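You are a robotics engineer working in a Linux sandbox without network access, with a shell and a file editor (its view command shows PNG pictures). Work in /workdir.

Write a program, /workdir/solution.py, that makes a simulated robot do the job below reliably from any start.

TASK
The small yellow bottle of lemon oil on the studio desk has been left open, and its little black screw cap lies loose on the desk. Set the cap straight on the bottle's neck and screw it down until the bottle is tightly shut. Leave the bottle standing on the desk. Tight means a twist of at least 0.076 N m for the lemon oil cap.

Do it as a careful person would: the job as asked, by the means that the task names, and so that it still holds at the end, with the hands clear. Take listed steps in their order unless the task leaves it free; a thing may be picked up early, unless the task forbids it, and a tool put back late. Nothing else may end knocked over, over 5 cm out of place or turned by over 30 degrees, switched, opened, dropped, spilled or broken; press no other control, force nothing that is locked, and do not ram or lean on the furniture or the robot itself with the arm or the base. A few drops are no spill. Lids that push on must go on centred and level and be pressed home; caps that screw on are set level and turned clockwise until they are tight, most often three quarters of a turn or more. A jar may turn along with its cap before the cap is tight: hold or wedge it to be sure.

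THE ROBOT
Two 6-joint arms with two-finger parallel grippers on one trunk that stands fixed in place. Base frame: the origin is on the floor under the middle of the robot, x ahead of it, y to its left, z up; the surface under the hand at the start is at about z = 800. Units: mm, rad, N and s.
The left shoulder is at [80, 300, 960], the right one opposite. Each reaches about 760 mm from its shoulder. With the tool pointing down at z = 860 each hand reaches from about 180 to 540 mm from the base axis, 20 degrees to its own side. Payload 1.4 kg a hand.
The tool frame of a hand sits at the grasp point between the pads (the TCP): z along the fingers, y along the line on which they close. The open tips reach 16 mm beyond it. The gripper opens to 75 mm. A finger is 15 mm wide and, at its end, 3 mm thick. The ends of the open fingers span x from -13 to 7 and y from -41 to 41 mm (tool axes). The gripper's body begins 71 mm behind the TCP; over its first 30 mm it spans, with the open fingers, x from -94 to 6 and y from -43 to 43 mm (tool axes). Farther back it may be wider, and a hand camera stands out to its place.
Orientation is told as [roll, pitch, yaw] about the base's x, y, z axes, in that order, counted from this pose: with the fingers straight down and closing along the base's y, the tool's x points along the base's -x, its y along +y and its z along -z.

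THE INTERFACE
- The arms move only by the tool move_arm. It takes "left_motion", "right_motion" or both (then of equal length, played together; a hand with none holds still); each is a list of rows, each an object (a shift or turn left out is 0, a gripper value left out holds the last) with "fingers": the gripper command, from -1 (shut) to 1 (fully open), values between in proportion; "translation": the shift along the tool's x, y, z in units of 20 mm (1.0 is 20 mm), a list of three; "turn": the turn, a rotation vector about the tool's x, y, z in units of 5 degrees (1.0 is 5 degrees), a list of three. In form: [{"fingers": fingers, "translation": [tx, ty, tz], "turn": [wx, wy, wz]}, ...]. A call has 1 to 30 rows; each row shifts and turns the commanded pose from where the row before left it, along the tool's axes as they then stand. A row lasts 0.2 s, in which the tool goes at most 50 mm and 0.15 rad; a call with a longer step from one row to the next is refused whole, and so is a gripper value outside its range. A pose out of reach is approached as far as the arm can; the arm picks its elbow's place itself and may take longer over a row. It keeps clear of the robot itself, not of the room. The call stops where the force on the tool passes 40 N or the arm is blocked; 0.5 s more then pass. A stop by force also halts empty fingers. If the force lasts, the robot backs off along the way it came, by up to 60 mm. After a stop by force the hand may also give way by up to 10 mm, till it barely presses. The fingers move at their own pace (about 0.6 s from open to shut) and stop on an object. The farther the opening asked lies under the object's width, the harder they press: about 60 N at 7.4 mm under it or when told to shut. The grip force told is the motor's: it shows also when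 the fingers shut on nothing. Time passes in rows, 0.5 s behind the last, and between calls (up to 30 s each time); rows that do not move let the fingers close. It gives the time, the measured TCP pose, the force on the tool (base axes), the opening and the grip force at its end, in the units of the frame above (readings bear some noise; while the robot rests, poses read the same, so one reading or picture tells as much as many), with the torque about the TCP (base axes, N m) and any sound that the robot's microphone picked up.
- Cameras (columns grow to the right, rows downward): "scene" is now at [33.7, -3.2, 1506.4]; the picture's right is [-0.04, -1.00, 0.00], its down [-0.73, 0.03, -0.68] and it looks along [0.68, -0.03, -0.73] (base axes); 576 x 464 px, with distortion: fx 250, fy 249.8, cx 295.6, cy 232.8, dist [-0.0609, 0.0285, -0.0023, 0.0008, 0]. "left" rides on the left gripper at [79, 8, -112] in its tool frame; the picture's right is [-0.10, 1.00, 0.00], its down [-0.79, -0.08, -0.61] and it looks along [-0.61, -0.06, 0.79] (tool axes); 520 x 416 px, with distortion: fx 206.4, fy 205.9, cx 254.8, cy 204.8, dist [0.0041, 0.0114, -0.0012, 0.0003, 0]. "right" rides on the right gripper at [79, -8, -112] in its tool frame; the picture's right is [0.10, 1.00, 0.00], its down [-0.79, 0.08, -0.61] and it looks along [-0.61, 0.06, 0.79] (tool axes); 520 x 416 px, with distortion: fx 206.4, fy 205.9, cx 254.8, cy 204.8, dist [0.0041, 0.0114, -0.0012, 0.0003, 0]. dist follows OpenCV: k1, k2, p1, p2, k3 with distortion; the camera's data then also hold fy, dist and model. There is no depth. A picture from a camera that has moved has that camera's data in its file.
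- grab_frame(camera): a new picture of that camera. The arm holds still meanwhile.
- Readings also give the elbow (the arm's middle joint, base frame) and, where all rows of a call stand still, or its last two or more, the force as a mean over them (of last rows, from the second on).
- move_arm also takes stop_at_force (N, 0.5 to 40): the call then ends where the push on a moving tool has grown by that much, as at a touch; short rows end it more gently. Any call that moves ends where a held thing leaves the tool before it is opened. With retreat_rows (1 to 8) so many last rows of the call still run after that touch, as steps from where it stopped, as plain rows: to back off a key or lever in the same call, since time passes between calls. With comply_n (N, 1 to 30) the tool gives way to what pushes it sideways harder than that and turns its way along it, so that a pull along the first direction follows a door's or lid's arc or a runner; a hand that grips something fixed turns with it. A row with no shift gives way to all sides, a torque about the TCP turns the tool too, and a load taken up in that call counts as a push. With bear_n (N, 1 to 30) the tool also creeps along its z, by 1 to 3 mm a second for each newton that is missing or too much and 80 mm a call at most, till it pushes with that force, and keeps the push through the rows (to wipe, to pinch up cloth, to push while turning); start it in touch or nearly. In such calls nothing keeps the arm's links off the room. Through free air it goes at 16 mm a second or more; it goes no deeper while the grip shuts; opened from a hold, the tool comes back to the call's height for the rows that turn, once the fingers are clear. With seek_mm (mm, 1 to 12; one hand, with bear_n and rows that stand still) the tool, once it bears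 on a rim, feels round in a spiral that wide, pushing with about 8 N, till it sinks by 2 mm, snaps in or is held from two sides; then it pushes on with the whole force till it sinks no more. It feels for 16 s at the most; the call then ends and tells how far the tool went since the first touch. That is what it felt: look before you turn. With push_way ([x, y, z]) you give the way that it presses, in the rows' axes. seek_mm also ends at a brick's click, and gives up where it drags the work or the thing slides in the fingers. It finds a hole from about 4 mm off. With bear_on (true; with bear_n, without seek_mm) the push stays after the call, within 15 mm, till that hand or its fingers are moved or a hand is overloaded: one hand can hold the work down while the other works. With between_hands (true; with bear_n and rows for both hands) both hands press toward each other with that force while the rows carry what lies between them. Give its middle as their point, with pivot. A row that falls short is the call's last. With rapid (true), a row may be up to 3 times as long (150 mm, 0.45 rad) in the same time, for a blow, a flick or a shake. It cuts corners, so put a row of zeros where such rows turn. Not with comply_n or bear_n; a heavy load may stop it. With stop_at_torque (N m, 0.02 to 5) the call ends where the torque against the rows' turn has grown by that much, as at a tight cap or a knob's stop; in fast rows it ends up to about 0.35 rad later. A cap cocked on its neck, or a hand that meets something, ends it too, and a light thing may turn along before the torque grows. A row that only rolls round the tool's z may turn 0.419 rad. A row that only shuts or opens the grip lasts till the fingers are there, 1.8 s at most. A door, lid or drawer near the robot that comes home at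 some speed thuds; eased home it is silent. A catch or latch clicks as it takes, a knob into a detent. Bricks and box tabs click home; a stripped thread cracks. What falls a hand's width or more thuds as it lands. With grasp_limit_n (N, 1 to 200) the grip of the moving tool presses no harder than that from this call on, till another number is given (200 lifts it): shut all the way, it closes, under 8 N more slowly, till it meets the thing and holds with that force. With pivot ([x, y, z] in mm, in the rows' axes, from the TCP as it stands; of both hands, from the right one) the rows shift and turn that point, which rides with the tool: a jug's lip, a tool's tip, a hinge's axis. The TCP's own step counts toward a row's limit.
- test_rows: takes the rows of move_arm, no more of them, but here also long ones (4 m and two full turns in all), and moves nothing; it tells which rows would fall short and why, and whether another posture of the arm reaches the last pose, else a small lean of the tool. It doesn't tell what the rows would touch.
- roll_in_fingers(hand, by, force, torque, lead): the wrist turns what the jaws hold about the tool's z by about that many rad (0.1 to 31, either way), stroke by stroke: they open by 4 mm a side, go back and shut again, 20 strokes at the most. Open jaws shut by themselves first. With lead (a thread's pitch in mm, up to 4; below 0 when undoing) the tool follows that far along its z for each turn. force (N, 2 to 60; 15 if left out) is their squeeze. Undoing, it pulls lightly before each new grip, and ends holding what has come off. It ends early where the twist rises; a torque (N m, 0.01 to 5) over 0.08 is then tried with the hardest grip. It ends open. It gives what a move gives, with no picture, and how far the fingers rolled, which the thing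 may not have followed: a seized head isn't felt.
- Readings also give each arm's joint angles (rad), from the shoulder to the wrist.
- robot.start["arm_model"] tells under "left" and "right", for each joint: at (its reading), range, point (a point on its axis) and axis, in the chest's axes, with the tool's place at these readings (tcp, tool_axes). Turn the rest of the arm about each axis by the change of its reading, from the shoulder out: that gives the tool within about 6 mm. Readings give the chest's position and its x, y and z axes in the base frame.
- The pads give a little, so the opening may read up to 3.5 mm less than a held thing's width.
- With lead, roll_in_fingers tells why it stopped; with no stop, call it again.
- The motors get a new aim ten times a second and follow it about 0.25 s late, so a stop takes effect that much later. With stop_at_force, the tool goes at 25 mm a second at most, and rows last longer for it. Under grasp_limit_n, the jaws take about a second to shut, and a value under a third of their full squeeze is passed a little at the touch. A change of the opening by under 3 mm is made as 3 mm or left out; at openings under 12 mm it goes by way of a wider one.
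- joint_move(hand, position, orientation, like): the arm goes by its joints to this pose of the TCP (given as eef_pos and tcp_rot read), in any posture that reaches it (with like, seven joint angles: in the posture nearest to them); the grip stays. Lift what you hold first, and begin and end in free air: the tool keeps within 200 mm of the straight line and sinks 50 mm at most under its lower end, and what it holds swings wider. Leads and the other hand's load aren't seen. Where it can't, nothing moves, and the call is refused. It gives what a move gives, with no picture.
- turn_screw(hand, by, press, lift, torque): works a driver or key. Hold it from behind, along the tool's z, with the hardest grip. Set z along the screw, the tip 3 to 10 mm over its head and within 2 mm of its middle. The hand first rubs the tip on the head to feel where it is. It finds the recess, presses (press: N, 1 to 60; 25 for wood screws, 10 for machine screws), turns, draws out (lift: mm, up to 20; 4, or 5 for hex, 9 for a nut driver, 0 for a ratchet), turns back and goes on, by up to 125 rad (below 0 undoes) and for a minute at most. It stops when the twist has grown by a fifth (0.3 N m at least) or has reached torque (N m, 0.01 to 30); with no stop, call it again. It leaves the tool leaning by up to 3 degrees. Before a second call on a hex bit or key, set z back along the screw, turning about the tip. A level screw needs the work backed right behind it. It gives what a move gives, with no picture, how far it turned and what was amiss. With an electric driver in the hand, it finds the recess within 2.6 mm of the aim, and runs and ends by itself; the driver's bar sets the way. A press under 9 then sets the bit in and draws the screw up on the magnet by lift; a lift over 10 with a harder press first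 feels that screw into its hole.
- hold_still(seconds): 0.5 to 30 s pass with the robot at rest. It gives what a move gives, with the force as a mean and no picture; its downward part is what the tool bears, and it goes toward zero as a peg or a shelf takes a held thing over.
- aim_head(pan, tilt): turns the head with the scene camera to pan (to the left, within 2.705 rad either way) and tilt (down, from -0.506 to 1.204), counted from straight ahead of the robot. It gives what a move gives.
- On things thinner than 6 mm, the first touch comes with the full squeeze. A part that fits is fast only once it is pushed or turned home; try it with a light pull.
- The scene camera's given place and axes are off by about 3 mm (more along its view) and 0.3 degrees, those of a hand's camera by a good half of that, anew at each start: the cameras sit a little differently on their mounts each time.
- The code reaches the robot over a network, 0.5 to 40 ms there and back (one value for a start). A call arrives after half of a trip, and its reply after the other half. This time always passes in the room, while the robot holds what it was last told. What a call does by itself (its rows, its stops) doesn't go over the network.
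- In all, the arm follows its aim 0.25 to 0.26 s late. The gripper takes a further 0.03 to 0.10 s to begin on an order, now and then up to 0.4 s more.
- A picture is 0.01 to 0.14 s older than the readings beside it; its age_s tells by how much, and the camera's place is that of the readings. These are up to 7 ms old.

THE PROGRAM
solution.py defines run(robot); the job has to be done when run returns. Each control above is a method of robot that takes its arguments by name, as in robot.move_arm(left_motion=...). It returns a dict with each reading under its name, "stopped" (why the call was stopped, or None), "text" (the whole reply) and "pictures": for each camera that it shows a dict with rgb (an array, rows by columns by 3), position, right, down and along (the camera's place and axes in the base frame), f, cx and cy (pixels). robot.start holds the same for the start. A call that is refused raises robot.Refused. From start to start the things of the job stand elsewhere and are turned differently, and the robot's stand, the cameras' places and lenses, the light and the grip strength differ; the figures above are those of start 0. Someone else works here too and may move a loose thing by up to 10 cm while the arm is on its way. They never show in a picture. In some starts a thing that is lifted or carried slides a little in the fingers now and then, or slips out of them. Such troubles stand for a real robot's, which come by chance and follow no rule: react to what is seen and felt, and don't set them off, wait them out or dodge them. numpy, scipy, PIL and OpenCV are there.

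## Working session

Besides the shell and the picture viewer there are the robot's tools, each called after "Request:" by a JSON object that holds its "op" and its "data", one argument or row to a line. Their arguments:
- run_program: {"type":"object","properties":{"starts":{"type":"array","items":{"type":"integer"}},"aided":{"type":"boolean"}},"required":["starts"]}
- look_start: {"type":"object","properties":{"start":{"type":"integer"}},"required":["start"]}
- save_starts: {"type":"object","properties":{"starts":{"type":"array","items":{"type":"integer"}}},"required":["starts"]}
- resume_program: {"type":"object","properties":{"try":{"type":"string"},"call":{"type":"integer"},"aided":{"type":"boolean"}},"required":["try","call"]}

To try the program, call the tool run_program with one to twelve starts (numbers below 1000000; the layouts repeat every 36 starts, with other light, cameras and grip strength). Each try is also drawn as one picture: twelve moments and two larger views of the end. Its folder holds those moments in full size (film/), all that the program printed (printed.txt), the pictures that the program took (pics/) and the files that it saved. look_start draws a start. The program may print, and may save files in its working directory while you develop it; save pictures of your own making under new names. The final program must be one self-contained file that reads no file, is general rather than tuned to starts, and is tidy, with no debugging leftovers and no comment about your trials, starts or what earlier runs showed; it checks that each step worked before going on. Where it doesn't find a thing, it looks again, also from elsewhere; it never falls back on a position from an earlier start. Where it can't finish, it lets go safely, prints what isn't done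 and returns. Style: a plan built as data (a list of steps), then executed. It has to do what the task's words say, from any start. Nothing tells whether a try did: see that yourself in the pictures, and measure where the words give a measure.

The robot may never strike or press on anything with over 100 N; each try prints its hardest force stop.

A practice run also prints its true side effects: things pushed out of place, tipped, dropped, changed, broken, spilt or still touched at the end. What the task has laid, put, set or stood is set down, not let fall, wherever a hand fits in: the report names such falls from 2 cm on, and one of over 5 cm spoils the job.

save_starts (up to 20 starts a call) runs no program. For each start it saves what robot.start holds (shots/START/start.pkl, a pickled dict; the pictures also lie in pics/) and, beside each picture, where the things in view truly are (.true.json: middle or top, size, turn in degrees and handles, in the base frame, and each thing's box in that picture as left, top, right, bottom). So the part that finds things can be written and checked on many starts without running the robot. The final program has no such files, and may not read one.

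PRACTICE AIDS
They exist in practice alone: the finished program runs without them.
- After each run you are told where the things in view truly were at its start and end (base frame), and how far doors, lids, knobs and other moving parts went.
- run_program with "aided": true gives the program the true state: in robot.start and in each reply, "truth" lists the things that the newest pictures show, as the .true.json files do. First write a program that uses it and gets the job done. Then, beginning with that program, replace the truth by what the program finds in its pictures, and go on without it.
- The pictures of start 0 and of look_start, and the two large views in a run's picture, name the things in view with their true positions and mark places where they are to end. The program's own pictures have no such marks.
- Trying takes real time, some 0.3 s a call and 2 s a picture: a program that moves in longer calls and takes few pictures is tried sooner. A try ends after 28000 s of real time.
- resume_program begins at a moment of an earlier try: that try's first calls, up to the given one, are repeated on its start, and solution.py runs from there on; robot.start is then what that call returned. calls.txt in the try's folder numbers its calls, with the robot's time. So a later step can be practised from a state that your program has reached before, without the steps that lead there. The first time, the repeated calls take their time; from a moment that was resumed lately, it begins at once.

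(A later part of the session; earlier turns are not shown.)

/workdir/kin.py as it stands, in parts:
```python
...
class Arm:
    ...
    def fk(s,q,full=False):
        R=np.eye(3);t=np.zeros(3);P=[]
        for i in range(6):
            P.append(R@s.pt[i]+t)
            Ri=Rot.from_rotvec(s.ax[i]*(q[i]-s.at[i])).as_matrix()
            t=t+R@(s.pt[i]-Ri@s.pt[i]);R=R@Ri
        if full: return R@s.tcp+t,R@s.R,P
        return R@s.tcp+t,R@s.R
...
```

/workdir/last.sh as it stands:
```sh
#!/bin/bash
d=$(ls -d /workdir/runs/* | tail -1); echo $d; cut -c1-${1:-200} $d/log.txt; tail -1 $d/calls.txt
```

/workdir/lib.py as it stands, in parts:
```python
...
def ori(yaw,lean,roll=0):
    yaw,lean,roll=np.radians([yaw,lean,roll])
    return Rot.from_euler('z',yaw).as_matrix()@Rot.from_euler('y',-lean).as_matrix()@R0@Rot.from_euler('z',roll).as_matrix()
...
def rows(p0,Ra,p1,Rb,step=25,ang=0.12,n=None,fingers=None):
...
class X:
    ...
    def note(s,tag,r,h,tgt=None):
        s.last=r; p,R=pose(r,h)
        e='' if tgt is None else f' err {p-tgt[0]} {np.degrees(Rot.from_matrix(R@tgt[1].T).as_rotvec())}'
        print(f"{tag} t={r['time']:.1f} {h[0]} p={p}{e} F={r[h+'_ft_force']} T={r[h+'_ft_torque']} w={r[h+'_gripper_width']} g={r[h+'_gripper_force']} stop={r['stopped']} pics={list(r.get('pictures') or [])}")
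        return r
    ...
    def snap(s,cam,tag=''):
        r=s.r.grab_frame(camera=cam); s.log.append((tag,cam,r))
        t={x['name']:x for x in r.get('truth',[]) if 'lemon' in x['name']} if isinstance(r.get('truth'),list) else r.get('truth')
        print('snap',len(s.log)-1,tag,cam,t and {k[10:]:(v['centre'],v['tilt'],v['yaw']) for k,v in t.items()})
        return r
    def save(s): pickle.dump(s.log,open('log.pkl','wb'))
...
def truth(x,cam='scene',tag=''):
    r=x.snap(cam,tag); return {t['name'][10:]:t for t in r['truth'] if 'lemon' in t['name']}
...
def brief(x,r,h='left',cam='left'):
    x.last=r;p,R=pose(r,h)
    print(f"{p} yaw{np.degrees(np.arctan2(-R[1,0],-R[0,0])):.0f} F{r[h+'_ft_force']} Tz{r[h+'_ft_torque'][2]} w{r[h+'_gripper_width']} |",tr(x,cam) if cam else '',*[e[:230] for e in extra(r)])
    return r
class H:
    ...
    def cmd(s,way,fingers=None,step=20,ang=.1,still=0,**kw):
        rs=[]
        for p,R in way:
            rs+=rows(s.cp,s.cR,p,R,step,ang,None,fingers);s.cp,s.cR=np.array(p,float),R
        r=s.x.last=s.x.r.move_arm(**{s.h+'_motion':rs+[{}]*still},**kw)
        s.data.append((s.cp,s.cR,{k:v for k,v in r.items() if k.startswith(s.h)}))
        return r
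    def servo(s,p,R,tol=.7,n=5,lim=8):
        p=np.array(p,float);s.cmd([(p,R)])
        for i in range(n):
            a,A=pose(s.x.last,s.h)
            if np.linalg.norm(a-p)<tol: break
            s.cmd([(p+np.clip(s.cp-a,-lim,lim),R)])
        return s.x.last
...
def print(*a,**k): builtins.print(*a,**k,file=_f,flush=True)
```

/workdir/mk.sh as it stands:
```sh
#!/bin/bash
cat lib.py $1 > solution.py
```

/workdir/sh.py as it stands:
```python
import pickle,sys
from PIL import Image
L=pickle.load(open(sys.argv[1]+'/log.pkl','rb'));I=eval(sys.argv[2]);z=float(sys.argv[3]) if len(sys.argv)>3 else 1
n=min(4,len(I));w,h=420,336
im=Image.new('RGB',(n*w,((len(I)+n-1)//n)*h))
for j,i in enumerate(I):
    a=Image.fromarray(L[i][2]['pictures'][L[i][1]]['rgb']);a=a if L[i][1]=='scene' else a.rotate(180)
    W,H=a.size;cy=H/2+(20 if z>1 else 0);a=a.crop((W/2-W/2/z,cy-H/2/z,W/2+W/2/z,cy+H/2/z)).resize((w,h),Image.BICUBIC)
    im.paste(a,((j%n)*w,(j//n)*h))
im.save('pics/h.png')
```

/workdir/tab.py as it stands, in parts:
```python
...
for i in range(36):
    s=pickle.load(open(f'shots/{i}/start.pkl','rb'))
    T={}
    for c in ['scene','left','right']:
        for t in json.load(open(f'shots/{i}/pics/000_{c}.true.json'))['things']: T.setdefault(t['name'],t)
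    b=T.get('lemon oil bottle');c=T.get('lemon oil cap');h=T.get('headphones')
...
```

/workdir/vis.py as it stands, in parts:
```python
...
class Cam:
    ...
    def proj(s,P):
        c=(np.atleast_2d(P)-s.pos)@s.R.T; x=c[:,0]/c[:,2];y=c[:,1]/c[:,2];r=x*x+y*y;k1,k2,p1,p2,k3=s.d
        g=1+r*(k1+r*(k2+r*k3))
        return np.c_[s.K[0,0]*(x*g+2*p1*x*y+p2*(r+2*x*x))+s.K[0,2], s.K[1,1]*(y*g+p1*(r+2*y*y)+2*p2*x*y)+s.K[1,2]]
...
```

View /workdir/pics/fr.png

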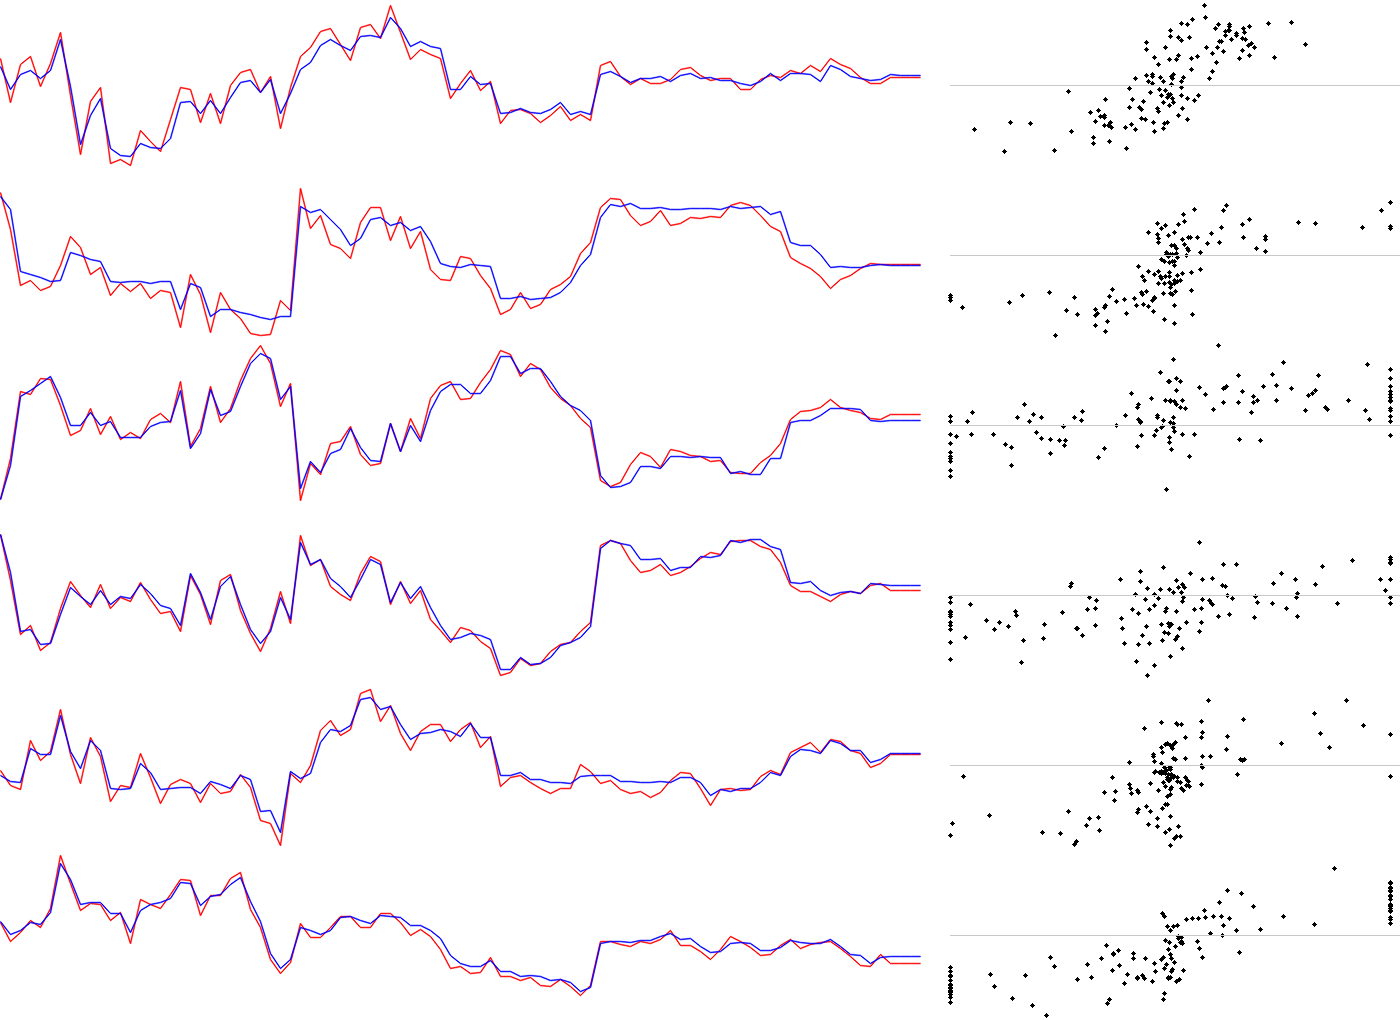

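```bash
cd /workdir && cat > fr2.py <<'EOF'
from kin import *
import sys
np.set_printoptions(precision=2,suppress=True,linewidth=170)
s,D=pickle.load(open(sys.argv[1],'rb'));A=Arm(s,'left')
def jac(q):
    p,R=A.fk(q);J=[]
    for k in range(6):
        d=q.copy();d[k]+=1e-5;a,B=A.fk(d);J.append(np.r_[(a-p)/1e3,Rot.from_matrix(B@R.T).as_rotvec()]/1e-5)
    return np.array(J)
for p,R,r in D[88:]:
    q=np.array(r['left_joint angles'])[A.idx];w=np.r_[r['left_ft_force'],r['left_ft_torque']]
    print('%.0f'%np.degrees(r['left_tcp_rot'][2]),np.array(r['left_eef_pos'])-p,w[:3],w[3:],'tau',jac(q)@w)
EOF
python fr2.py runs/015_start13/fr.pkl
```

```text
-46 [-0.57  0.6  -0.93] [-1.2  1.2 -0.9] [0.02 0.   0.05] tau [-0.06  0.37  0.61  0.39  0.01  0.05]
-46 [ 0.17 -0.06  1.43] [-4.1  2.5 -1.1] [ 0.   -0.07  0.05] tau [ 0.37  0.42  1.27  1.03 -0.14  0.1 ]
-46 [ 0.67 -0.8   0.8 ] [-1.1  1.7 -0.6] [-0.01 -0.05  0.  ] tau [-0.17  0.21  0.55  0.41  0.1  -0.02]
-46 [-0.34 -0.7   2.18] [-0.8  1.4  0.6] [-0.03  0.   -0.01] tau [-0.16 -0.22  0.21  0.38  0.05 -0.03]
-46 [-0.34 -0.6   2.18] [-1.1  0.5  0.3] [-0.02  0.04  0.05] tau [ 0.11 -0.08  0.21  0.3  -0.11  0.07]
-46 [-0.24 -0.6   2.18] [-1.6  1.3 -0.6] [-0.01  0.02  0.  ] tau [ 0.08  0.26  0.61  0.48 -0.06  0.01]
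-46 [-0.24 -0.6   2.18] [-1.1  0.8  0. ] [-0.01  0.02 -0.01] tau [ 0.09  0.03  0.32  0.33 -0.06  0.  ]
-45 [1.4 2.4 2.6] [-7.5  7.5 -4.3] [-0.03 -0.07  0.01] tau [0.   1.66 3.16 2.29 0.01 0.01]
-40 [0.4 0.7 2.5] [-2.9  1.8 -0.6] [ 0.03 -0.02 -0.05] tau [ 0.36  0.27  0.86  0.78 -0.09 -0.03]
-35 [0.1 0.3 2.6] [-4.3  4.4 -3.2] [ 0.03 -0.04 -0.09] tau [ 0.08  1.26  2.02  1.34  0.08 -0.14]
-31 [ 0.3 -1.2  2.7] [ 1.6 -1.   1.4] [ 0.05 -0.02 -0.06] tau [-0.11 -0.52 -0.68 -0.37  0.1  -0.06]
-26 [ 0.7 -1.   1.5] [ 2.2 -2.1  1. ] [ 0.04  0.   -0.04] tau [ 0.   -0.39 -0.86 -0.66  0.02  0.  ]
-20 [ 0.6 -0.2 -1. ] [ 5.1 -5.7  1.4] [ 0.05  0.01 -0.08] tau [ 0.22 -0.6  -1.96 -1.73 -0.11  0.08]
-15 [ 0.3 -1.7 -3.8] [ 3.9 -4.8  1.6] [ 0.02 -0.01 -0.03] tau [ 0.25 -0.71 -1.72 -1.4  -0.16  0.13]
-10 [-0.1 -1.3 -3.5] [ 3.1 -2.9  0. ] [-0.01  0.01  0.01] tau [-0.08 -0.08 -0.97 -1.02 -0.03  0.11]
-6 [-0.4 -0.2 -4.8] [-0.8 -0.7 -1.1] [ 0.04 -0.05 -0.04] tau [ 0.46  0.4   0.25 -0.02 -0.08 -0.  ]
-0 [ 0.2 -0.3 -3.7] [ 6.5 -5.9  1.9] [ 0.04  0.04 -0.03] tau [-0.17 -0.82 -2.39 -1.98 -0.07  0.23]
-5 [-0.8  1.5 -3.2] [-6.   5.2 -3.5] [ 0.02 -0.01  0.08] tau [ 0.16  1.45  2.59  1.78  0.1  -0.13]
-9 [1.5 2.  0.1] [-2.5  3.2 -2.6] [-0.01 -0.01  0.04] tau [-0.23  1.01  1.45  0.85  0.18 -0.08]
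-14 [1.3 1.2 2.8] [-4.8  5.3 -2.1] [-0.08 -0.01  0.06] tau [-0.19  0.81  1.99  1.58  0.1  -0.11]
-19 [1.3 1.7 2.5] [-5.6  4.4 -1.4] [ 0.01 -0.02  0.07] tau [ 0.27  0.6   1.87  1.65 -0.05 -0.03]
-25 [1.5 0.8 2.4] [-2.4  2.9 -0.2] [-0.04 -0.03  0.04] tau [-0.17  0.07  0.82  0.84  0.07 -0.03]
-29 [1.1 1.1 2.7] [ 1.9 -0.4 -0.2] [0.02 0.06 0.05] tau [-0.47  0.11 -0.26 -0.35  0.15  0.02]
-34 [1.5 1.  2.6] [0.6 0.6 1.5] [0.03 0.05 0.06] tau [-0.39 -0.5  -0.26  0.12  0.12  0.02]
-39 [0.9 1.5 2.3] [-3.6  5.  -1.9] [ 0.01 -0.05  0.  ] tau [-0.38  0.76  1.7   1.35  0.22 -0.07]
-44 [1.4 1.8 1.8] [-7.2  8.7 -3. ] [-0.07 -0.03  0.08] tau [-0.48  1.2   3.02  2.5   0.15  0.03]
-49 [1.5 1.5 2. ] [-0.4  0.6 -1.1] [0.04 0.03 0.06] tau [-0.11  0.47  0.43  0.17  0.03  0.06]
-54 [1.3 0.9 2.1] [0.  0.2 1. ] [0.03 0.02 0.09] tau [-0.15 -0.34 -0.14  0.11  0.04  0.08]
-59 [ 1.4  1.2 -0.3] [-2.4  2.1 -1.4] [0.01 0.   0.03] tau [ 0.06  0.58  1.    0.71 -0.06  0.07]
-64 [1.6 0.7 0. ] [-1.2  1.3 -0.4] [-0.04  0.    0.05] tau [-0.07  0.15  0.45  0.38 -0.03  0.07]
-69 [ 1.2  0.3 -2.1] [ 5.6 -5.4  3.7] [0.   0.02 0.08] tau [-0.15 -1.5  -2.49 -1.68  0.13 -0.07]
-74 [ 2.1  1.5 -4.3] [ 5.8 -5.4  1.5] [0.03 0.03 0.04] tau [-0.16 -0.67 -2.06 -1.79  0.15 -0.14]
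-79 [ 1.6  1.2 -3.9] [ 4.9 -6.3  0.7] [0.05 0.02 0.06] tau [ 0.32 -0.36 -1.91 -1.83 -0.05 -0.1 ]
-84 [ 1.7  1.  -3.9] [ 5.6 -4.8  0.8] [0.04 0.03 0.08] tau [-0.31 -0.38 -1.79 -1.67  0.2  -0.14]
-89 [ 1.1  0.8 -4. ] [ 1.5 -1.   0.1] [-0.01  0.01  0.08] tau [-0.22 -0.07 -0.42 -0.41  0.07  0.01]
-85 [-0.3  1.2 -2.8] [-2.5  2.8 -2.2] [-0.02  0.   -0.03] tau [-0.04  0.87  1.31  0.8  -0.08  0.07]
-81 [-0.9 -0.6 -0.5] [-2.3  3.5 -2.6] [-0.02 -0.01 -0.03] tau [-0.28  1.01  1.47  0.87  0.03  0.04]
-75 [-0.3 -1.   2.8] [-1.2  0.5 -0.3] [ 0.05 -0.03 -0.02] tau [ 0.22  0.14  0.34  0.29 -0.05  0.03]
-70 [-0.5 -0.7  1.5] [ 1.  -1.3 -0.4] [0.03 0.01 0.  ] tau [ 0.08  0.16 -0.25 -0.38 -0.01 -0.02]
-65 [-1.3 -0.1  1.4] [-1.6 -0.1  0.4] [ 0.03  0.02 -0.08] tau [ 0.56 -0.1   0.18  0.29 -0.2  -0.01]
-61 [-0.9 -0.2  2.2] [-3.4  4.2 -1.7] [-0.01  0.   -0.06] tau [-0.14  0.69  1.54  1.22  0.03 -0.02]
-56 [-0.8  0.   2.4] [-2.1  2.4  0. ] [-0.01  0.01 -0.06] tau [-0.01  0.04  0.7   0.77  0.01 -0.04]
-50 [-0.9 -1.3  2.2] [-4.5  5.1 -1.1] [ 0.    0.01 -0.06] tau [-0.07  0.51  1.73  1.59  0.04 -0.05]
-45 [-0.4 -0.8  2.6] [ 2.6 -3.5  1.6] [0.04 0.03 0.  ] tau [ 0.23 -0.6  -1.23 -0.92 -0.09  0.03]
```

```bash
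cd /workdir && cat > e11.py <<'EOF'
def run(robot):
    x=X(robot);x.last=robot.hold_still(seconds=.5)
    L=H(x,'left');R=H(x,'right')
    L.cmd([(L.cp,L.cR)],fingers=0);L.cmd([(L.cp+[0,0,45],L.cR)]);brief(x,x.last)
    L.cmd([([330,60,965],ori(0,0)),([340,140,965],ori(48,0))]);brief(x,x.last)
    t=truth(x,'right');b=np.array(t['bottle']['centre'],float);b[2]=854
    yaw=np.degrees(np.arctan2(b[1]+300,b[0]-60));u=np.array([np.cos(np.radians(yaw)),np.sin(np.radians(yaw)),0])
    R.cmd([(b-70*u+[0,0,20],ori(yaw,62))],fingers=1);brief(x,x.last,'right','right')
    brief(x,R.servo(b-7*u,ori(yaw,62)),'right','right')
    brief(x,R.cmd([(R.cp,R.cR)],fingers=-1,grasp_limit_n=30,still=3),'right','right')
    x.snap('scene')
    t=truth(x,'right');c=np.array(t['cap']['centre'],float);c[2]=908
    for lean in (0,10,20,30,40):
        for dy in (15,0,-15,-30):
            O=ori(yaw+dy,-lean);pre=c-O[:,2]*50+u*30
            a=rows(L.cp,L.cR,pre,O,25,.14);bb=rows(pre,O,c,O,8)
            print(lean,dy,len(a),len(bb),robot.test_rows(left_motion=a+bb)['text'][:400].replace('\n',' '))
    x.save()
EOF
./mk.sh e11.py
```

```text
(no output)
```

Request:
{"op": "resume_program", "data": {
  "try": "012_start13",
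  "call": 208,
  "aided": true
}}

```text
start 13: the program ran to its end; ended at 199 s after 40 calls; force stops 0; side effects: lemon oil is still touched; picture: runs/016_start13/film.png
truly, at the start (base frame, mm): lemon oil bottle middle [408.0, -105.0, 852.0], turned 142.0 degrees; headphones middle [421.0, 295.0, 842.0], turned -70.0 degrees; headphone lead middle [395.0, 473.0, 808.0]; chorus pedal footswitch middle [596.0, -167.0, 847.0], slid to -0.0 (shut 0.0, open 4.0); gate pedal middle [600.0, -245.0, 820.0], turned -95.0 degrees; microphone boom middle [415.0, -405.0, 1027.0], turned to -0.0 degrees (shut -5.0, open 45.0); left control key middle [267.0, 186.0, 678.0], slid to -0.0 (shut 0.0, open 2.0); gate pedal level knob middle [635.0, -233.0, 848.0], turned to 108.0 degrees (shut 0.0, open 270.0); gate pedal depth knob middle [633.0, -263.0, 848.0], turned to 108.0 degrees (shut 0.0, open 270.0); left alt key middle [267.0, 157.0, 678.0], slid to -0.0 (shut 0.0, open 2.0); chorus pedal middle [630.0, -165.0, 820.0], turned -86.0 degrees; pick box lid middle [620.0, -85.0, 849.0], turned -78.0 degrees; preamp power switch middle [632.0, -340.0, 911.0], turned to 38.0 degrees (shut 0.0, open 38.0); lemon oil cap middle [430.0, 40.0, 811.0], turned -90.0 degrees; pick box middle [620.0, -85.0, 823.0], turned -78.0 degrees; chorus pedal depth knob middle [665.0, -178.0, 848.0], turned to 108.0 degrees (shut 0.0, open 270.0)
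truly, at the end (base frame, mm): lemon oil bottle middle [327.0, 9.0, 852.0], turned -32.0 degrees; lemon oil cap middle [327.0, 9.0, 897.0], turned -173.0 degrees; right alt key middle [267.0, -16.0, 678.0], slid to -0.0 (shut 0.0, open 2.0); computer keyboard middle [309.0, 20.0, 667.0], turned -90.0 degrees; headphones middle [421.0, 295.0, 842.0], turned -70.0 degrees; right control key middle [267.0, -46.0, 678.0], slid to -0.0 (shut 0.0, open 2.0); space bar middle [267.0, 60.0, 678.0], slid to -0.0 (shut 0.0, open 2.0); left alt key middle [267.0, 157.0, 678.0], slid to -0.0 (shut 0.0, open 2.0); left control key middle [267.0, 186.0, 678.0], slid to -0.0 (shut 0.0, open 2.0); keyboard tray middle [500.0, -62.0, 649.0], slid to 0.0 (shut 0.0, open 260.0); pick box lid middle [620.0, -85.0, 849.0], turned -78.0 degrees; pick box middle [620.0, -85.0, 823.0], turned -78.0 degrees; chorus pedal middle [630.0, -165.0, 820.0], turned -86.0 degrees; mint tin middle [680.0, 220.0, 995.0], turned -80.0 degrees; mint tin lid middle [680.0, 220.0, 1036.0], turned -80.0 degrees; chorus pedal level knob middle [663.0, -148.0, 848.0], turned to 108.0 degrees (shut 0.0, open 270.0)
truly, parts that move: chorus pedal footswitch slides from 0 (shut) to 4 (open) mm: -0 at the start, -0 to -0 on the way, -0 at the end; microphone boom turns from -5 (shut) to 45 (open) degrees: -0 at the start, -0 to -0 on the way, -0 at the end; left control key slides from 0 (shut) to 2 (open) mm: -0 at the start, -0 to -0 on the way, -0 at the end; gate pedal level knob turns from 0 (shut) to 270 (open) degrees: 108 at the start, 108 to 108 on the way, 108 at the end; gate pedal depth knob turns from 0 (shut) to 270 (open) degrees: 108 at the start, 108 to 108 on the way, 108 at the end; left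 alt key slides from 0 (shut) to 2 (open) mm: -0 at the start, -0 to -0 on the way, -0 at the end; preamp power switch turns from 0 (shut) to 38 (open) degrees: 38 at the start, 38 to 38 on the way, 38 at the end; chorus pedal depth knob turns from 0 (shut) to 270 (open) degrees: 108 at the start, 108 to 108 on the way, 108 at the end
```

```bash
cd /workdir && ./last.sh 330
```

```text
/workdir/runs/016_start13
[329.5   1.4 949.6] yaw-16 F[-2.5, 2.3, -2.3] Tz-0.01 w38.2 | #0 b[331, 6, 852] t0 y-32 c[331, 6, 897] t0 y-173
[339.4 138.7 965.3] yaw47 F[3.2, -2.6, 0.6] Tz-0.04 w38.2 | #1 b[331, 6, 852] t0 y-32 c[331, 6, 897] t0 y-173
snap 2  right {'bottle': ([331.0, 6.0, 852.0], 0, -32.0), 'cap': ([331.0, 6.0, 897.0], 0, -173.0)}
[285.  -46.1 877.1] yaw48 F[-0.2, -1.8, 3.2] Tz0.05 w74.9 | #3 b[331, 6, 852] t0 y-32 c[331, 6, 897] t0 y-173
[326.9   1.4 854.6] yaw48 F[-0.9, 0.2, 2.6] Tz-0.05 w74.9 | #4 b[331, 6, 852] t0 y-32 c[331, 6, 897] t0 y-173
[327.3   1.1 855. ] yaw48 F[1.0, 1.0, 0.9] Tz-0.01 w44.3 | #5 b[327, 9, 852] t0 y-32 c[327, 9, 897] t0 y-173
snap 6  scene {'bottle': ([327.0, 9.0, 852.0], 0, -32.0), 'cap': ([327.0, 9.0, 897.0], 0, -173.0)}
snap 7  right {'bottle': ([327.0, 9.0, 852.0], 0, -32.0), 'cap': ([327.0, 9.0, 897.0], 0, -173.0)}
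0 15 5 8 left hand would fall short: row 9, 10, 11, 12, 13 (row 9: the arm would meet the other arm; short by 5.0 mm and 0.0 rad; no clear posture reaches the last pose from here; it does with the tool turned by [-0.227, 0.122, 0.0] rad about the base axes)
0 0 5 8 left hand would fall short: row 9, 10, 11, 12, 13 (row 9: the arm would meet the other arm; short by 6.0 mm and 0.0 rad; no clear posture reaches the last pose from here; it does with the tool turned by [-0.175, -0.192, 0.0] rad about the base axes)
0 -15 5 8 left hand would fall short: row 11, 12, 13 (row 11: the arm would meet the other arm; short by 5.0 mm and 0.0 rad; no clear posture reaches the last pose from here; it does with the tool turned by [-0.227, -0.14, 0.0] rad about the base axes)
0 -30 5 8 every row is in reach
10 15 5 8 left hand would fall short: row 12, 13 (row 12: the arm would meet the other arm; short by 4.0 mm and 0.0 rad; no clear posture reaches the last pose from here; it does with the tool turned by [-0.244, -0.087, 0.035] rad about the base axes)
10 0 5 8 left hand would fall short: row 12, 13 (row 12: the arm would meet the other arm; short by 5.0 mm and 0.0 rad; no clear posture reaches the last pose from here; it does with the tool turned by [-0.175, -0.192, 0.052] rad about the base axes)
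10 -15 5 8 every row is in reach
10 -30 5 8 every row is in reach
20 15 4 9 every row is in reach
20 0 4 9 every row is in reach
20 -15 5 9 every row is in reach
20 -30 5 9 left hand would fall short: row 4, 5 (row 4: joint 4 at its end (1 is at the shoulder); short by 9.0 mm and 0.052 rad; another posture of the arm reaches the last pose)
30 15 5 9 every row is in reach
30 0 4 9 every row is in reach
30 -15 5 9 left hand would fall short: row 5 (row 5: joint 4 at its end (1 is at the shoulder); short by 20.0 mm and 0.122 rad; another posture of the arm reaches the last pose)
30 -30 6 9 left hand would fall short: row 4, 5, 6 (row 4: joint 4 at its end (1 is at the shoulder); short by 11.0 mm and 0.07 rad; no clear posture reaches the last pose from here; it does with the tool turned by [-0.209, -0.07, 0.122] rad about the base axes)
40 15 6 10 every row is in reach
40 0 5 10 every row is in reach
40 -15 6 10 left hand would fall short: row 5, 6 (row 5: joint 4 at its end (1 is at the shoulder); short by 14.0 mm and 0.105 rad; another posture of the arm reaches the last pose)
40 -30 7 9 left hand would fall short: row 4, 5, 6, 7 (row 4: joint 4 at its end (1 is at the shoulder); short by 11.0 mm and 0.087 rad; no clear posture reaches the last pose from here; it does with the tool turned by [-0.192, -0.07, 0.175] rad about the base axes)
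248 199.3 s test_rows
```

```bash
cd /workdir && cat > e12.py <<'EOF'
def run(robot):
    x=X(robot);x.last=robot.hold_still(seconds=.5)
    L=H(x,'left')
    def tz(n=4):
        rs=[robot.hold_still(seconds=.5) for i in range(n)]
        return [float(np.round(np.mean([r[h+'_ft_torque'][2] for r in rs]),3)) for h in ('left','right')]
    t=truth(x,'right');c=np.array(t['cap']['centre'],float)+[-2,-3,0];c[2]=900
    for k in range(2):
        O=ori(62,-22);g=c-O[:,2]*6;pre=g-O[:,2]*30
        if k==0: L.cmd([(pre+[20,25,0],O)],fingers=.1)
        L.cmd([(pre,O)],fingers=.1);brief(x,x.last);x.snap('scene')
        brief(x,L.servo(g,O));x.snap('right');x.snap('scene')
        brief(x,L.cmd([(L.cp,L.cR)],fingers=-1,grasp_limit_n=60,still=3));print(tz())
        for i in range(9):
            Z=Rot.from_euler('z',-4,degrees=True).as_matrix()
            brief(x,L.cmd([(c+Z@(L.cp-c),Z@L.cR)]));print('    ',tz())
        x.snap('scene');x.snap('right')
        brief(x,L.cmd([(L.cp,L.cR)],fingers=.1,still=3))
    x.save()
EOF
./mk.sh e12.py
```

```text
(no output)
```

Request:
{"op": "resume_program", "data": {
  "try": "016_start13",
  "call": 228,
  "aided": true
}}

```text
start 13: the program ran to its end; ended at 317 s after 155 calls; force stops 0; side effects: lemon oil is still touched; picture: runs/017_start13/film.png
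truly, at the start (base frame, mm): lemon oil bottle middle [408.0, -105.0, 852.0], turned 142.0 degrees; headphones middle [421.0, 295.0, 842.0], turned -70.0 degrees; headphone lead middle [395.0, 473.0, 808.0]; chorus pedal footswitch middle [596.0, -167.0, 847.0], slid to -0.0 (shut 0.0, open 4.0); gate pedal middle [600.0, -245.0, 820.0], turned -95.0 degrees; microphone boom middle [415.0, -405.0, 1027.0], turned to -0.0 degrees (shut -5.0, open 45.0); left control key middle [267.0, 186.0, 678.0], slid to -0.0 (shut 0.0, open 2.0); gate pedal level knob middle [635.0, -233.0, 848.0], turned to 108.0 degrees (shut 0.0, open 270.0); gate pedal depth knob middle [633.0, -263.0, 848.0], turned to 108.0 degrees (shut 0.0, open 270.0); left alt key middle [267.0, 157.0, 678.0], slid to -0.0 (shut 0.0, open 2.0); chorus pedal middle [630.0, -165.0, 820.0], turned -86.0 degrees; pick box lid middle [620.0, -85.0, 849.0], turned -78.0 degrees; preamp power switch middle [632.0, -340.0, 911.0], turned to 38.0 degrees (shut 0.0, open 38.0); lemon oil cap middle [430.0, 40.0, 811.0], turned -90.0 degrees; pick box middle [620.0, -85.0, 823.0], turned -78.0 degrees; chorus pedal depth knob middle [665.0, -178.0, 848.0], turned to 108.0 degrees (shut 0.0, open 270.0)
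truly, at the end (base frame, mm): lemon oil bottle middle [331.0, 5.0, 854.0], turned -38.0 degrees; lemon oil cap middle [331.0, 9.0, 898.0], turned 162.0 degrees; right alt key middle [267.0, -16.0, 678.0], slid to -0.0 (shut 0.0, open 2.0); computer keyboard middle [309.0, 20.0, 667.0], turned -90.0 degrees; right control key middle [267.0, -46.0, 678.0], slid to -0.0 (shut 0.0, open 2.0); space bar middle [267.0, 60.0, 678.0], slid to -0.0 (shut 0.0, open 2.0); left alt key middle [267.0, 157.0, 678.0], slid to -0.0 (shut 0.0, open 2.0); left control key middle [267.0, 186.0, 678.0], slid to -0.0 (shut 0.0, open 2.0); keyboard tray middle [500.0, -62.0, 649.0], slid to 0.0 (shut 0.0, open 260.0); headphones middle [421.0, 295.0, 842.0], turned -70.0 degrees; pick box lid middle [620.0, -85.0, 849.0], turned -78.0 degrees; pick box middle [620.0, -85.0, 823.0], turned -78.0 degrees; chorus pedal footswitch middle [596.0, -167.0, 847.0], slid to -0.0 (shut 0.0, open 4.0); gate pedal footswitch middle [566.0, -242.0, 847.0], slid to -0.0 (shut 0.0, open 4.0); chorus pedal middle [630.0, -165.0, 820.0], turned -86.0 degrees; chorus pedal level knob middle [663.0, -148.0, 848.0], turned to 108.0 degrees (shut 0.0, open 270.0)
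truly, parts that move: chorus pedal footswitch slides from 0 (shut) to 4 (open) mm: -0 at the start, -0 to -0 on the way, -0 at the end; microphone boom turns from -5 (shut) to 45 (open) degrees: -0 at the start, -0 to -0 on the way, -0 at the end; left control key slides from 0 (shut) to 2 (open) mm: -0 at the start, -0 to -0 on the way, -0 at the end; gate pedal level knob turns from 0 (shut) to 270 (open) degrees: 108 at the start, 108 to 108 on the way, 108 at the end; gate pedal depth knob turns from 0 (shut) to 270 (open) degrees: 108 at the start, 108 to 108 on the way, 108 at the end; left alt key slides from 0 (shut) to 2 (open) mm: -0 at the start, -0 to -0 on the way, -0 at the end; preamp power switch turns from 0 (shut) to 38 (open) degrees: 38 at the start, 38 to 38 on the way, 38 at the end; chorus pedal depth knob turns from 0 (shut) to 270 (open) degrees: 108 at the start, 108 to 108 on the way, 108 at the end
```

```bash
cd /workdir && ./last.sh 230
```

```text
/workdir/runs/017_start13
snap 0  right {'bottle': ([327.0, 9.0, 852.0], 0, -32.0), 'cap': ([327.0, 9.0, 897.0], 0, -173.0)}
[333.7  19.7 931.6] yaw63 F[6.3, -2.3, 0.9] Tz-0.06 w41.0 | #1 b[327, 9, 852] t0 y-32 c[327, 9, 897] t0 y-173
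snap 2  scene {'bottle': ([327.0, 9.0, 852.0], 0, -32.0), 'cap': ([327.0, 9.0, 897.0], 0, -173.0)}
[330.8   7.5 908.8] yaw62 F[4.9, 0.1, 4.1] Tz0.04 w41.0 | #3 b[327, 9, 852] t0 y-32 c[327, 8, 897] t0 y-173
snap 4  right {'bottle': ([327.0, 9.0, 852.0], 0, -32.0), 'cap': ([327.0, 8.0, 897.0], 0, -173.0)}
snap 5  scene {'bottle': ([327.0, 9.0, 852.0], 0, -32.0), 'cap': ([327.0, 8.0, 897.0], 0, -173.0)}
[329.2   8.3 908.2] yaw62 F[2.8, 0.2, 3.3] Tz0.03 w21.2 | #6 b[328, 7, 852] t0 y-33 c[328, 7, 897] t1 y-174
[-0.017, -0.122]
[328.4   8.9 908. ] yaw60 F[-3.3, 3.1, 1.6] Tz0.14 w21.2 | #7 b[328, 7, 852] t1 y-32 c[327, 7, 897] t1 y-176
     [0.135, -0.148]
[328.4   8.8 907.9] yaw55 F[-3.1, 2.9, 2.3] Tz0.15 w21.2 | #8 b[328, 7, 852] t1 y-32 c[327, 8, 897] t1 y180
     [0.13, -0.115]
[328.2   9.  907.7] yaw52 F[-3.4, 2.2, 1.4] Tz0.2 w21.2 | #9 b[328, 8, 852] t1 y-32 c[327, 8, 897] t1 y176
     [0.158, -0.125]
[328.1   9.2 907.6] yaw48 F[-5.1, 2.9, 1.5] Tz0.22 w20.9 | #10 b[328, 8, 852] t1 y-32 c[327, 8, 897] t1 y172
     [0.188, -0.112]
[327.7   9.5 907.5] yaw44 F[-2.2, 3.0, 0.5] Tz0.22 w20.9 | #11 b[327, 8, 852] t1 y-32 c[327, 9, 897] t2 y169
     [0.208, -0.1]
[328.2   9.  907.3] yaw41 F[-3.9, 2.1, -0.2] Tz0.48 w20.9 | #12 b[328, 7, 852] t1 y-33 c[327, 8, 897] t1 y166
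     [0.435, -0.278]
[330.    7.8 907.4] yaw39 F[-4.0, 3.7, -0.8] Tz0.63 w20.9 | #13 b[329, 6, 853] t2 y-35 c[329, 7, 897] t1 y163
     [0.568, -0.572]
[330.8   8.1 907.7] yaw35 F[3.5, -0.4, 1.7] Tz0.76 w20.9 | #14 b[329, 6, 853] t2 y-36 c[329, 7, 897] t2 y163
     [0.662, -0.548]
[330.6   7.4 907.8] yaw30 F[-5.3, 4.8, 0.2] Tz0.71 w20.9 | #15 b[329, 6, 853] t2 y-36 c[329, 7, 897] t2 y162
     [0.663, -0.52]
snap 16  scene {'bottle': ([329.0, 6.0, 853.0], 2, -36.0), 'cap': ([329.0, 7.0, 897.0], 2, 163.0)}
snap 17  right {'bottle': ([329.0, 6.0, 853.0], 2, -36.0), 'cap': ([329.0, 7.0, 897.0], 2, 163.0)}
[325.6  11.6 906.3] yaw27 F[-2.2, 1.3, -0.7] Tz0.04 w41.0 | #18 b[329, 6, 853] t3 y-35 c[328, 9, 897] t3 y164
[332.3  17.3 933.6] yaw62 F[0.3, -2.2, -0.7] Tz-0.04 w41.0 | #19 b[329, 7, 853] t3 y-35 c[328, 9, 897] t3 y165
snap 20  scene {'bottle': ([329.0, 7.0, 853.0], 3, -35.0), 'cap': ([328.0, 9.0, 897.0], 3, 165.0)}
[330.1   8.3 907.6] yaw62 F[5.9, 1.6, 4.1] Tz0.02 w41.0 | #21 b[329, 6, 853] t3 y-35 c[328, 8, 897] t3 y164
snap 22  right {'bottle': ([329.0, 6.0, 853.0], 3, -35.0), 'cap': ([328.0, 8.0, 897.0], 3, 164.0)}
snap 23  scene {'bottle': ([329.0, 6.0, 853.0], 3, -35.0), 'cap': ([328.0, 8.0, 897.0], 3, 164.0)}
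[330.    7.7 907.2] yaw63 F[4.2, 1.1, 4.2] Tz-0.01 w20.9 | #24 b[330, 5, 853] t2 y-36 c[329, 7, 897] t3 y164
[0.035, -0.155]
[330.1   7.7 906.9] yaw61 F[-2.9, 2.4, 0.4] Tz0.62 w20.9 | #25 b[330, 5, 853] t2 y-36 c[330, 7, 897] t2 y163
     [0.552, -0.432]
[331.    7.1 906.7] yaw58 F[-0.7, 1.0, 1.3] Tz0.77 w20.9 | #26 b[330, 5, 853] t3 y-37 c[331, 7, 897] t2 y162
     [0.682, -0.562]
[331.2   7.3 906.5] yaw55 F[-3.7, 2.5, 1.3] Tz0.79 w20.9 | #27 b[331, 4, 853] t3 y-37 c[331, 6, 897] t2 y161
     [0.72, -0.607]
[331.7   7.2 906.7] yaw51 F[-2.1, 2.3, 0.5] Tz0.75 w20.9 | #28 b[331, 4, 853] t3 y-38 c[332, 7, 898] t3 y161
     [0.678, -0.592]
[331.5   6.8 906.6] yaw46 F[-6.0, 4.4, -0.3] Tz0.7 w20.9 | #29 b[331, 4, 853] t4 y-38 c[332, 7, 898] t4 y161
     [0.665, -0.54]
[332.2   7.3 906.7] yaw42 F[-3.4, 2.7, -0.5] Tz0.64 w20.9 | #30 b[331, 4, 853] t4 y-38 c[332, 7, 898] t4 y160
     [0.65, -0.53]
[332.5   7.3 906.7] yaw38 F[-3.2, 3.8, -0.1] Tz0.58 w20.9 | #31 b[331, 4, 853] t4 y-39 c[332, 7, 898] t4 y160
     [0.615, -0.532]
[332.5   7.  906.7] yaw34 F[-3.6, 3.8, 0.6] Tz0.65 w20.9 | #32 b[331, 4, 853] t5 y-39 c[332, 8, 898] t5 y160
     [0.58, -0.538]
[332.2   6.7 906.8] yaw30 F[-4.6, 3.8, 0.6] Tz0.66 w20.9 | #33 b[331, 4, 854] t5 y-39 c[332, 8, 898] t5 y160
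     [0.587, -0.525]
snap 34  scene {'bottle': ([331.0, 4.0, 854.0], 5, -39.0), 'cap': ([332.0, 8.0, 898.0], 5, 160.0)}
snap 35  right {'bottle': ([331.0, 4.0, 854.0], 5, -39.0), 'cap': ([332.0, 8.0, 898.0], 5, 160.0)}
[325.8  11.5 905.3] yaw27 F[-0.2, 1.2, 0.6] Tz0.08 w41.0 | #36 b[331, 5, 854] t6 y-38 c[331, 9, 898] t6 y162
383 317.4 s grab_frame
```

```bash
cd /workdir && python sh.py runs/017_start13 "[3,4,5,1,15,17,16,19]" 2.0
```

```text
(no output)
```

View /workdir/pics/h.png

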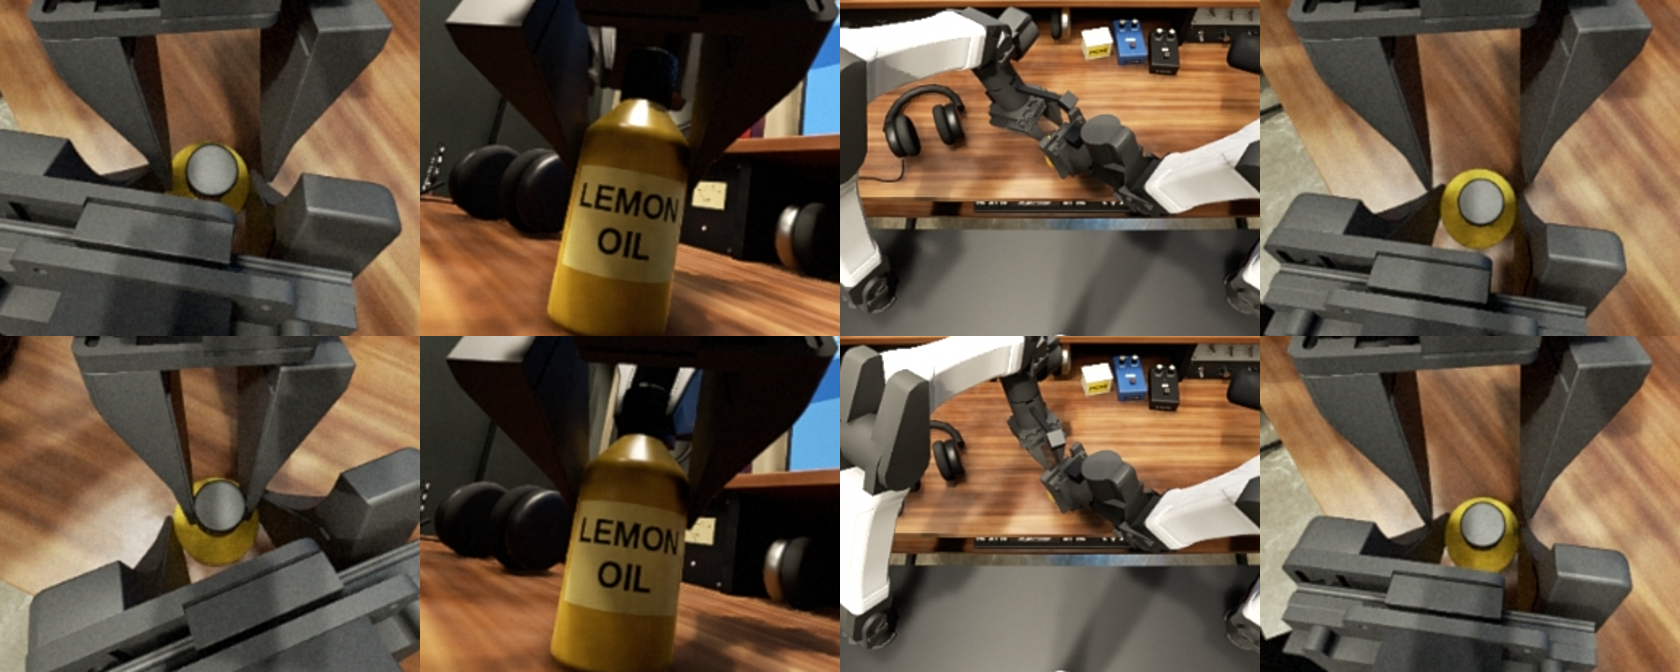

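View /workdir/runs/017_start13/film.png

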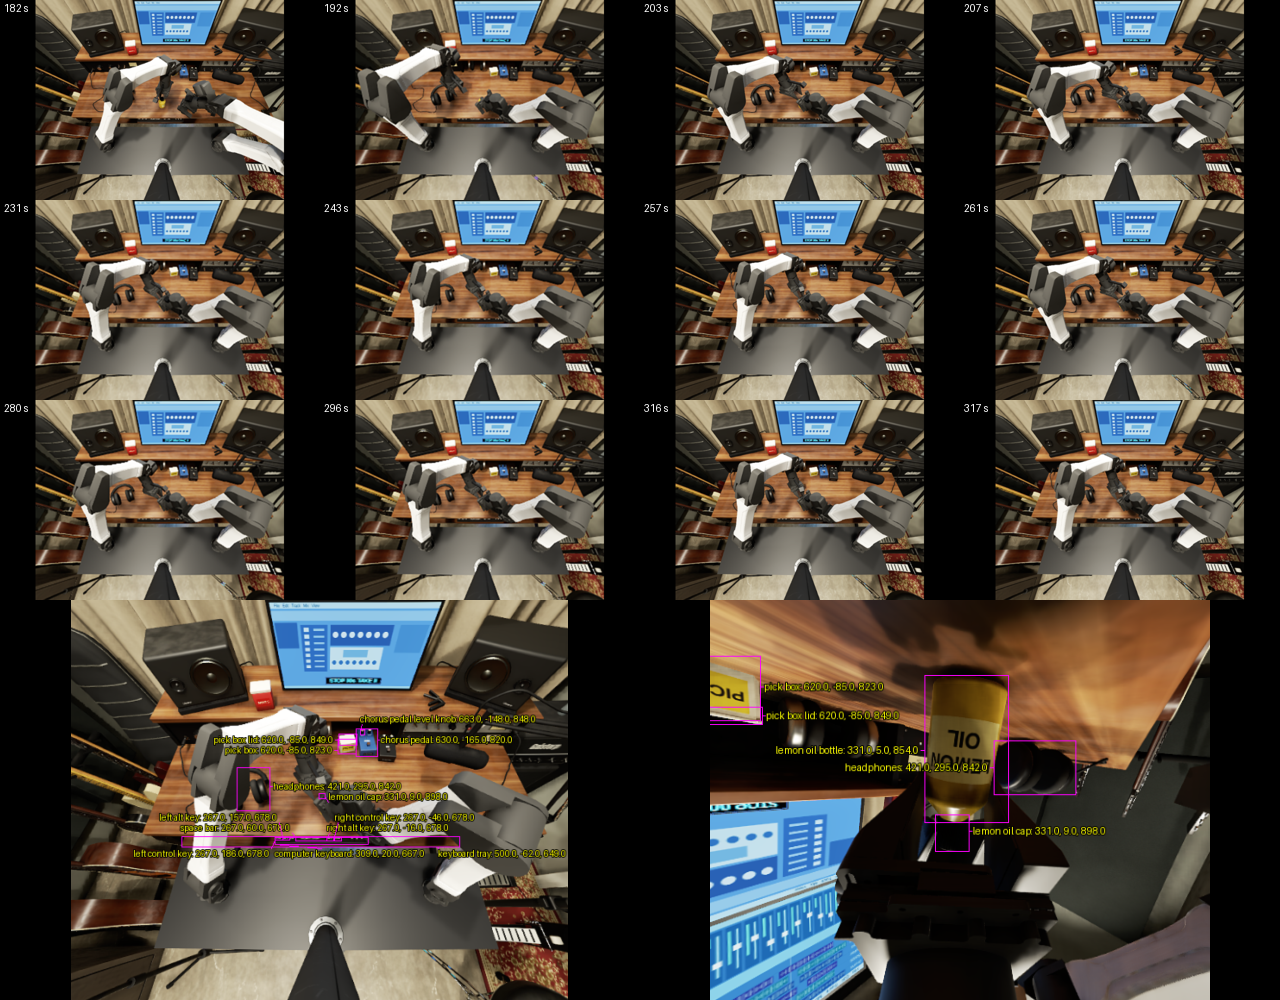

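```bash
cd /workdir && cat > mont.py <<'EOF'
import pickle,json,sys
from vis import *
ims=[]
for i in range(36):
    s=pickle.load(open(f'shots/{i}/start.pkl','rb'));cam=Cam(s['pictures']['scene'])
    T={}
    for c in ['scene','left','right']:
        for t in json.load(open(f'shots/{i}/pics/000_{c}.true.json'))['things']: T.setdefault(t['name'],t)
    h=np.array(T['headphones']['centre']);c=h+[9,-255,0];c[2]=810
    u,v=cam.proj(c+[0,-60,0])[0]
    ims.append(cv2.resize(cv2.getRectSubPix(cam.rgb.astype(np.uint8),(130,90),(u,v)),None,fx=2,fy=2,interpolation=cv2.INTER_CUBIC))
    cv2.putText(ims[-1],str(i),(2,175),0,.5,(255,0,255),2)
cv2.imwrite('pics/m.png',np.vstack([np.hstack(ims[k:k+6]) for k in range(0,36,6)])[...,::-1])
EOF
python mont.py
```

```text
(no output)
```

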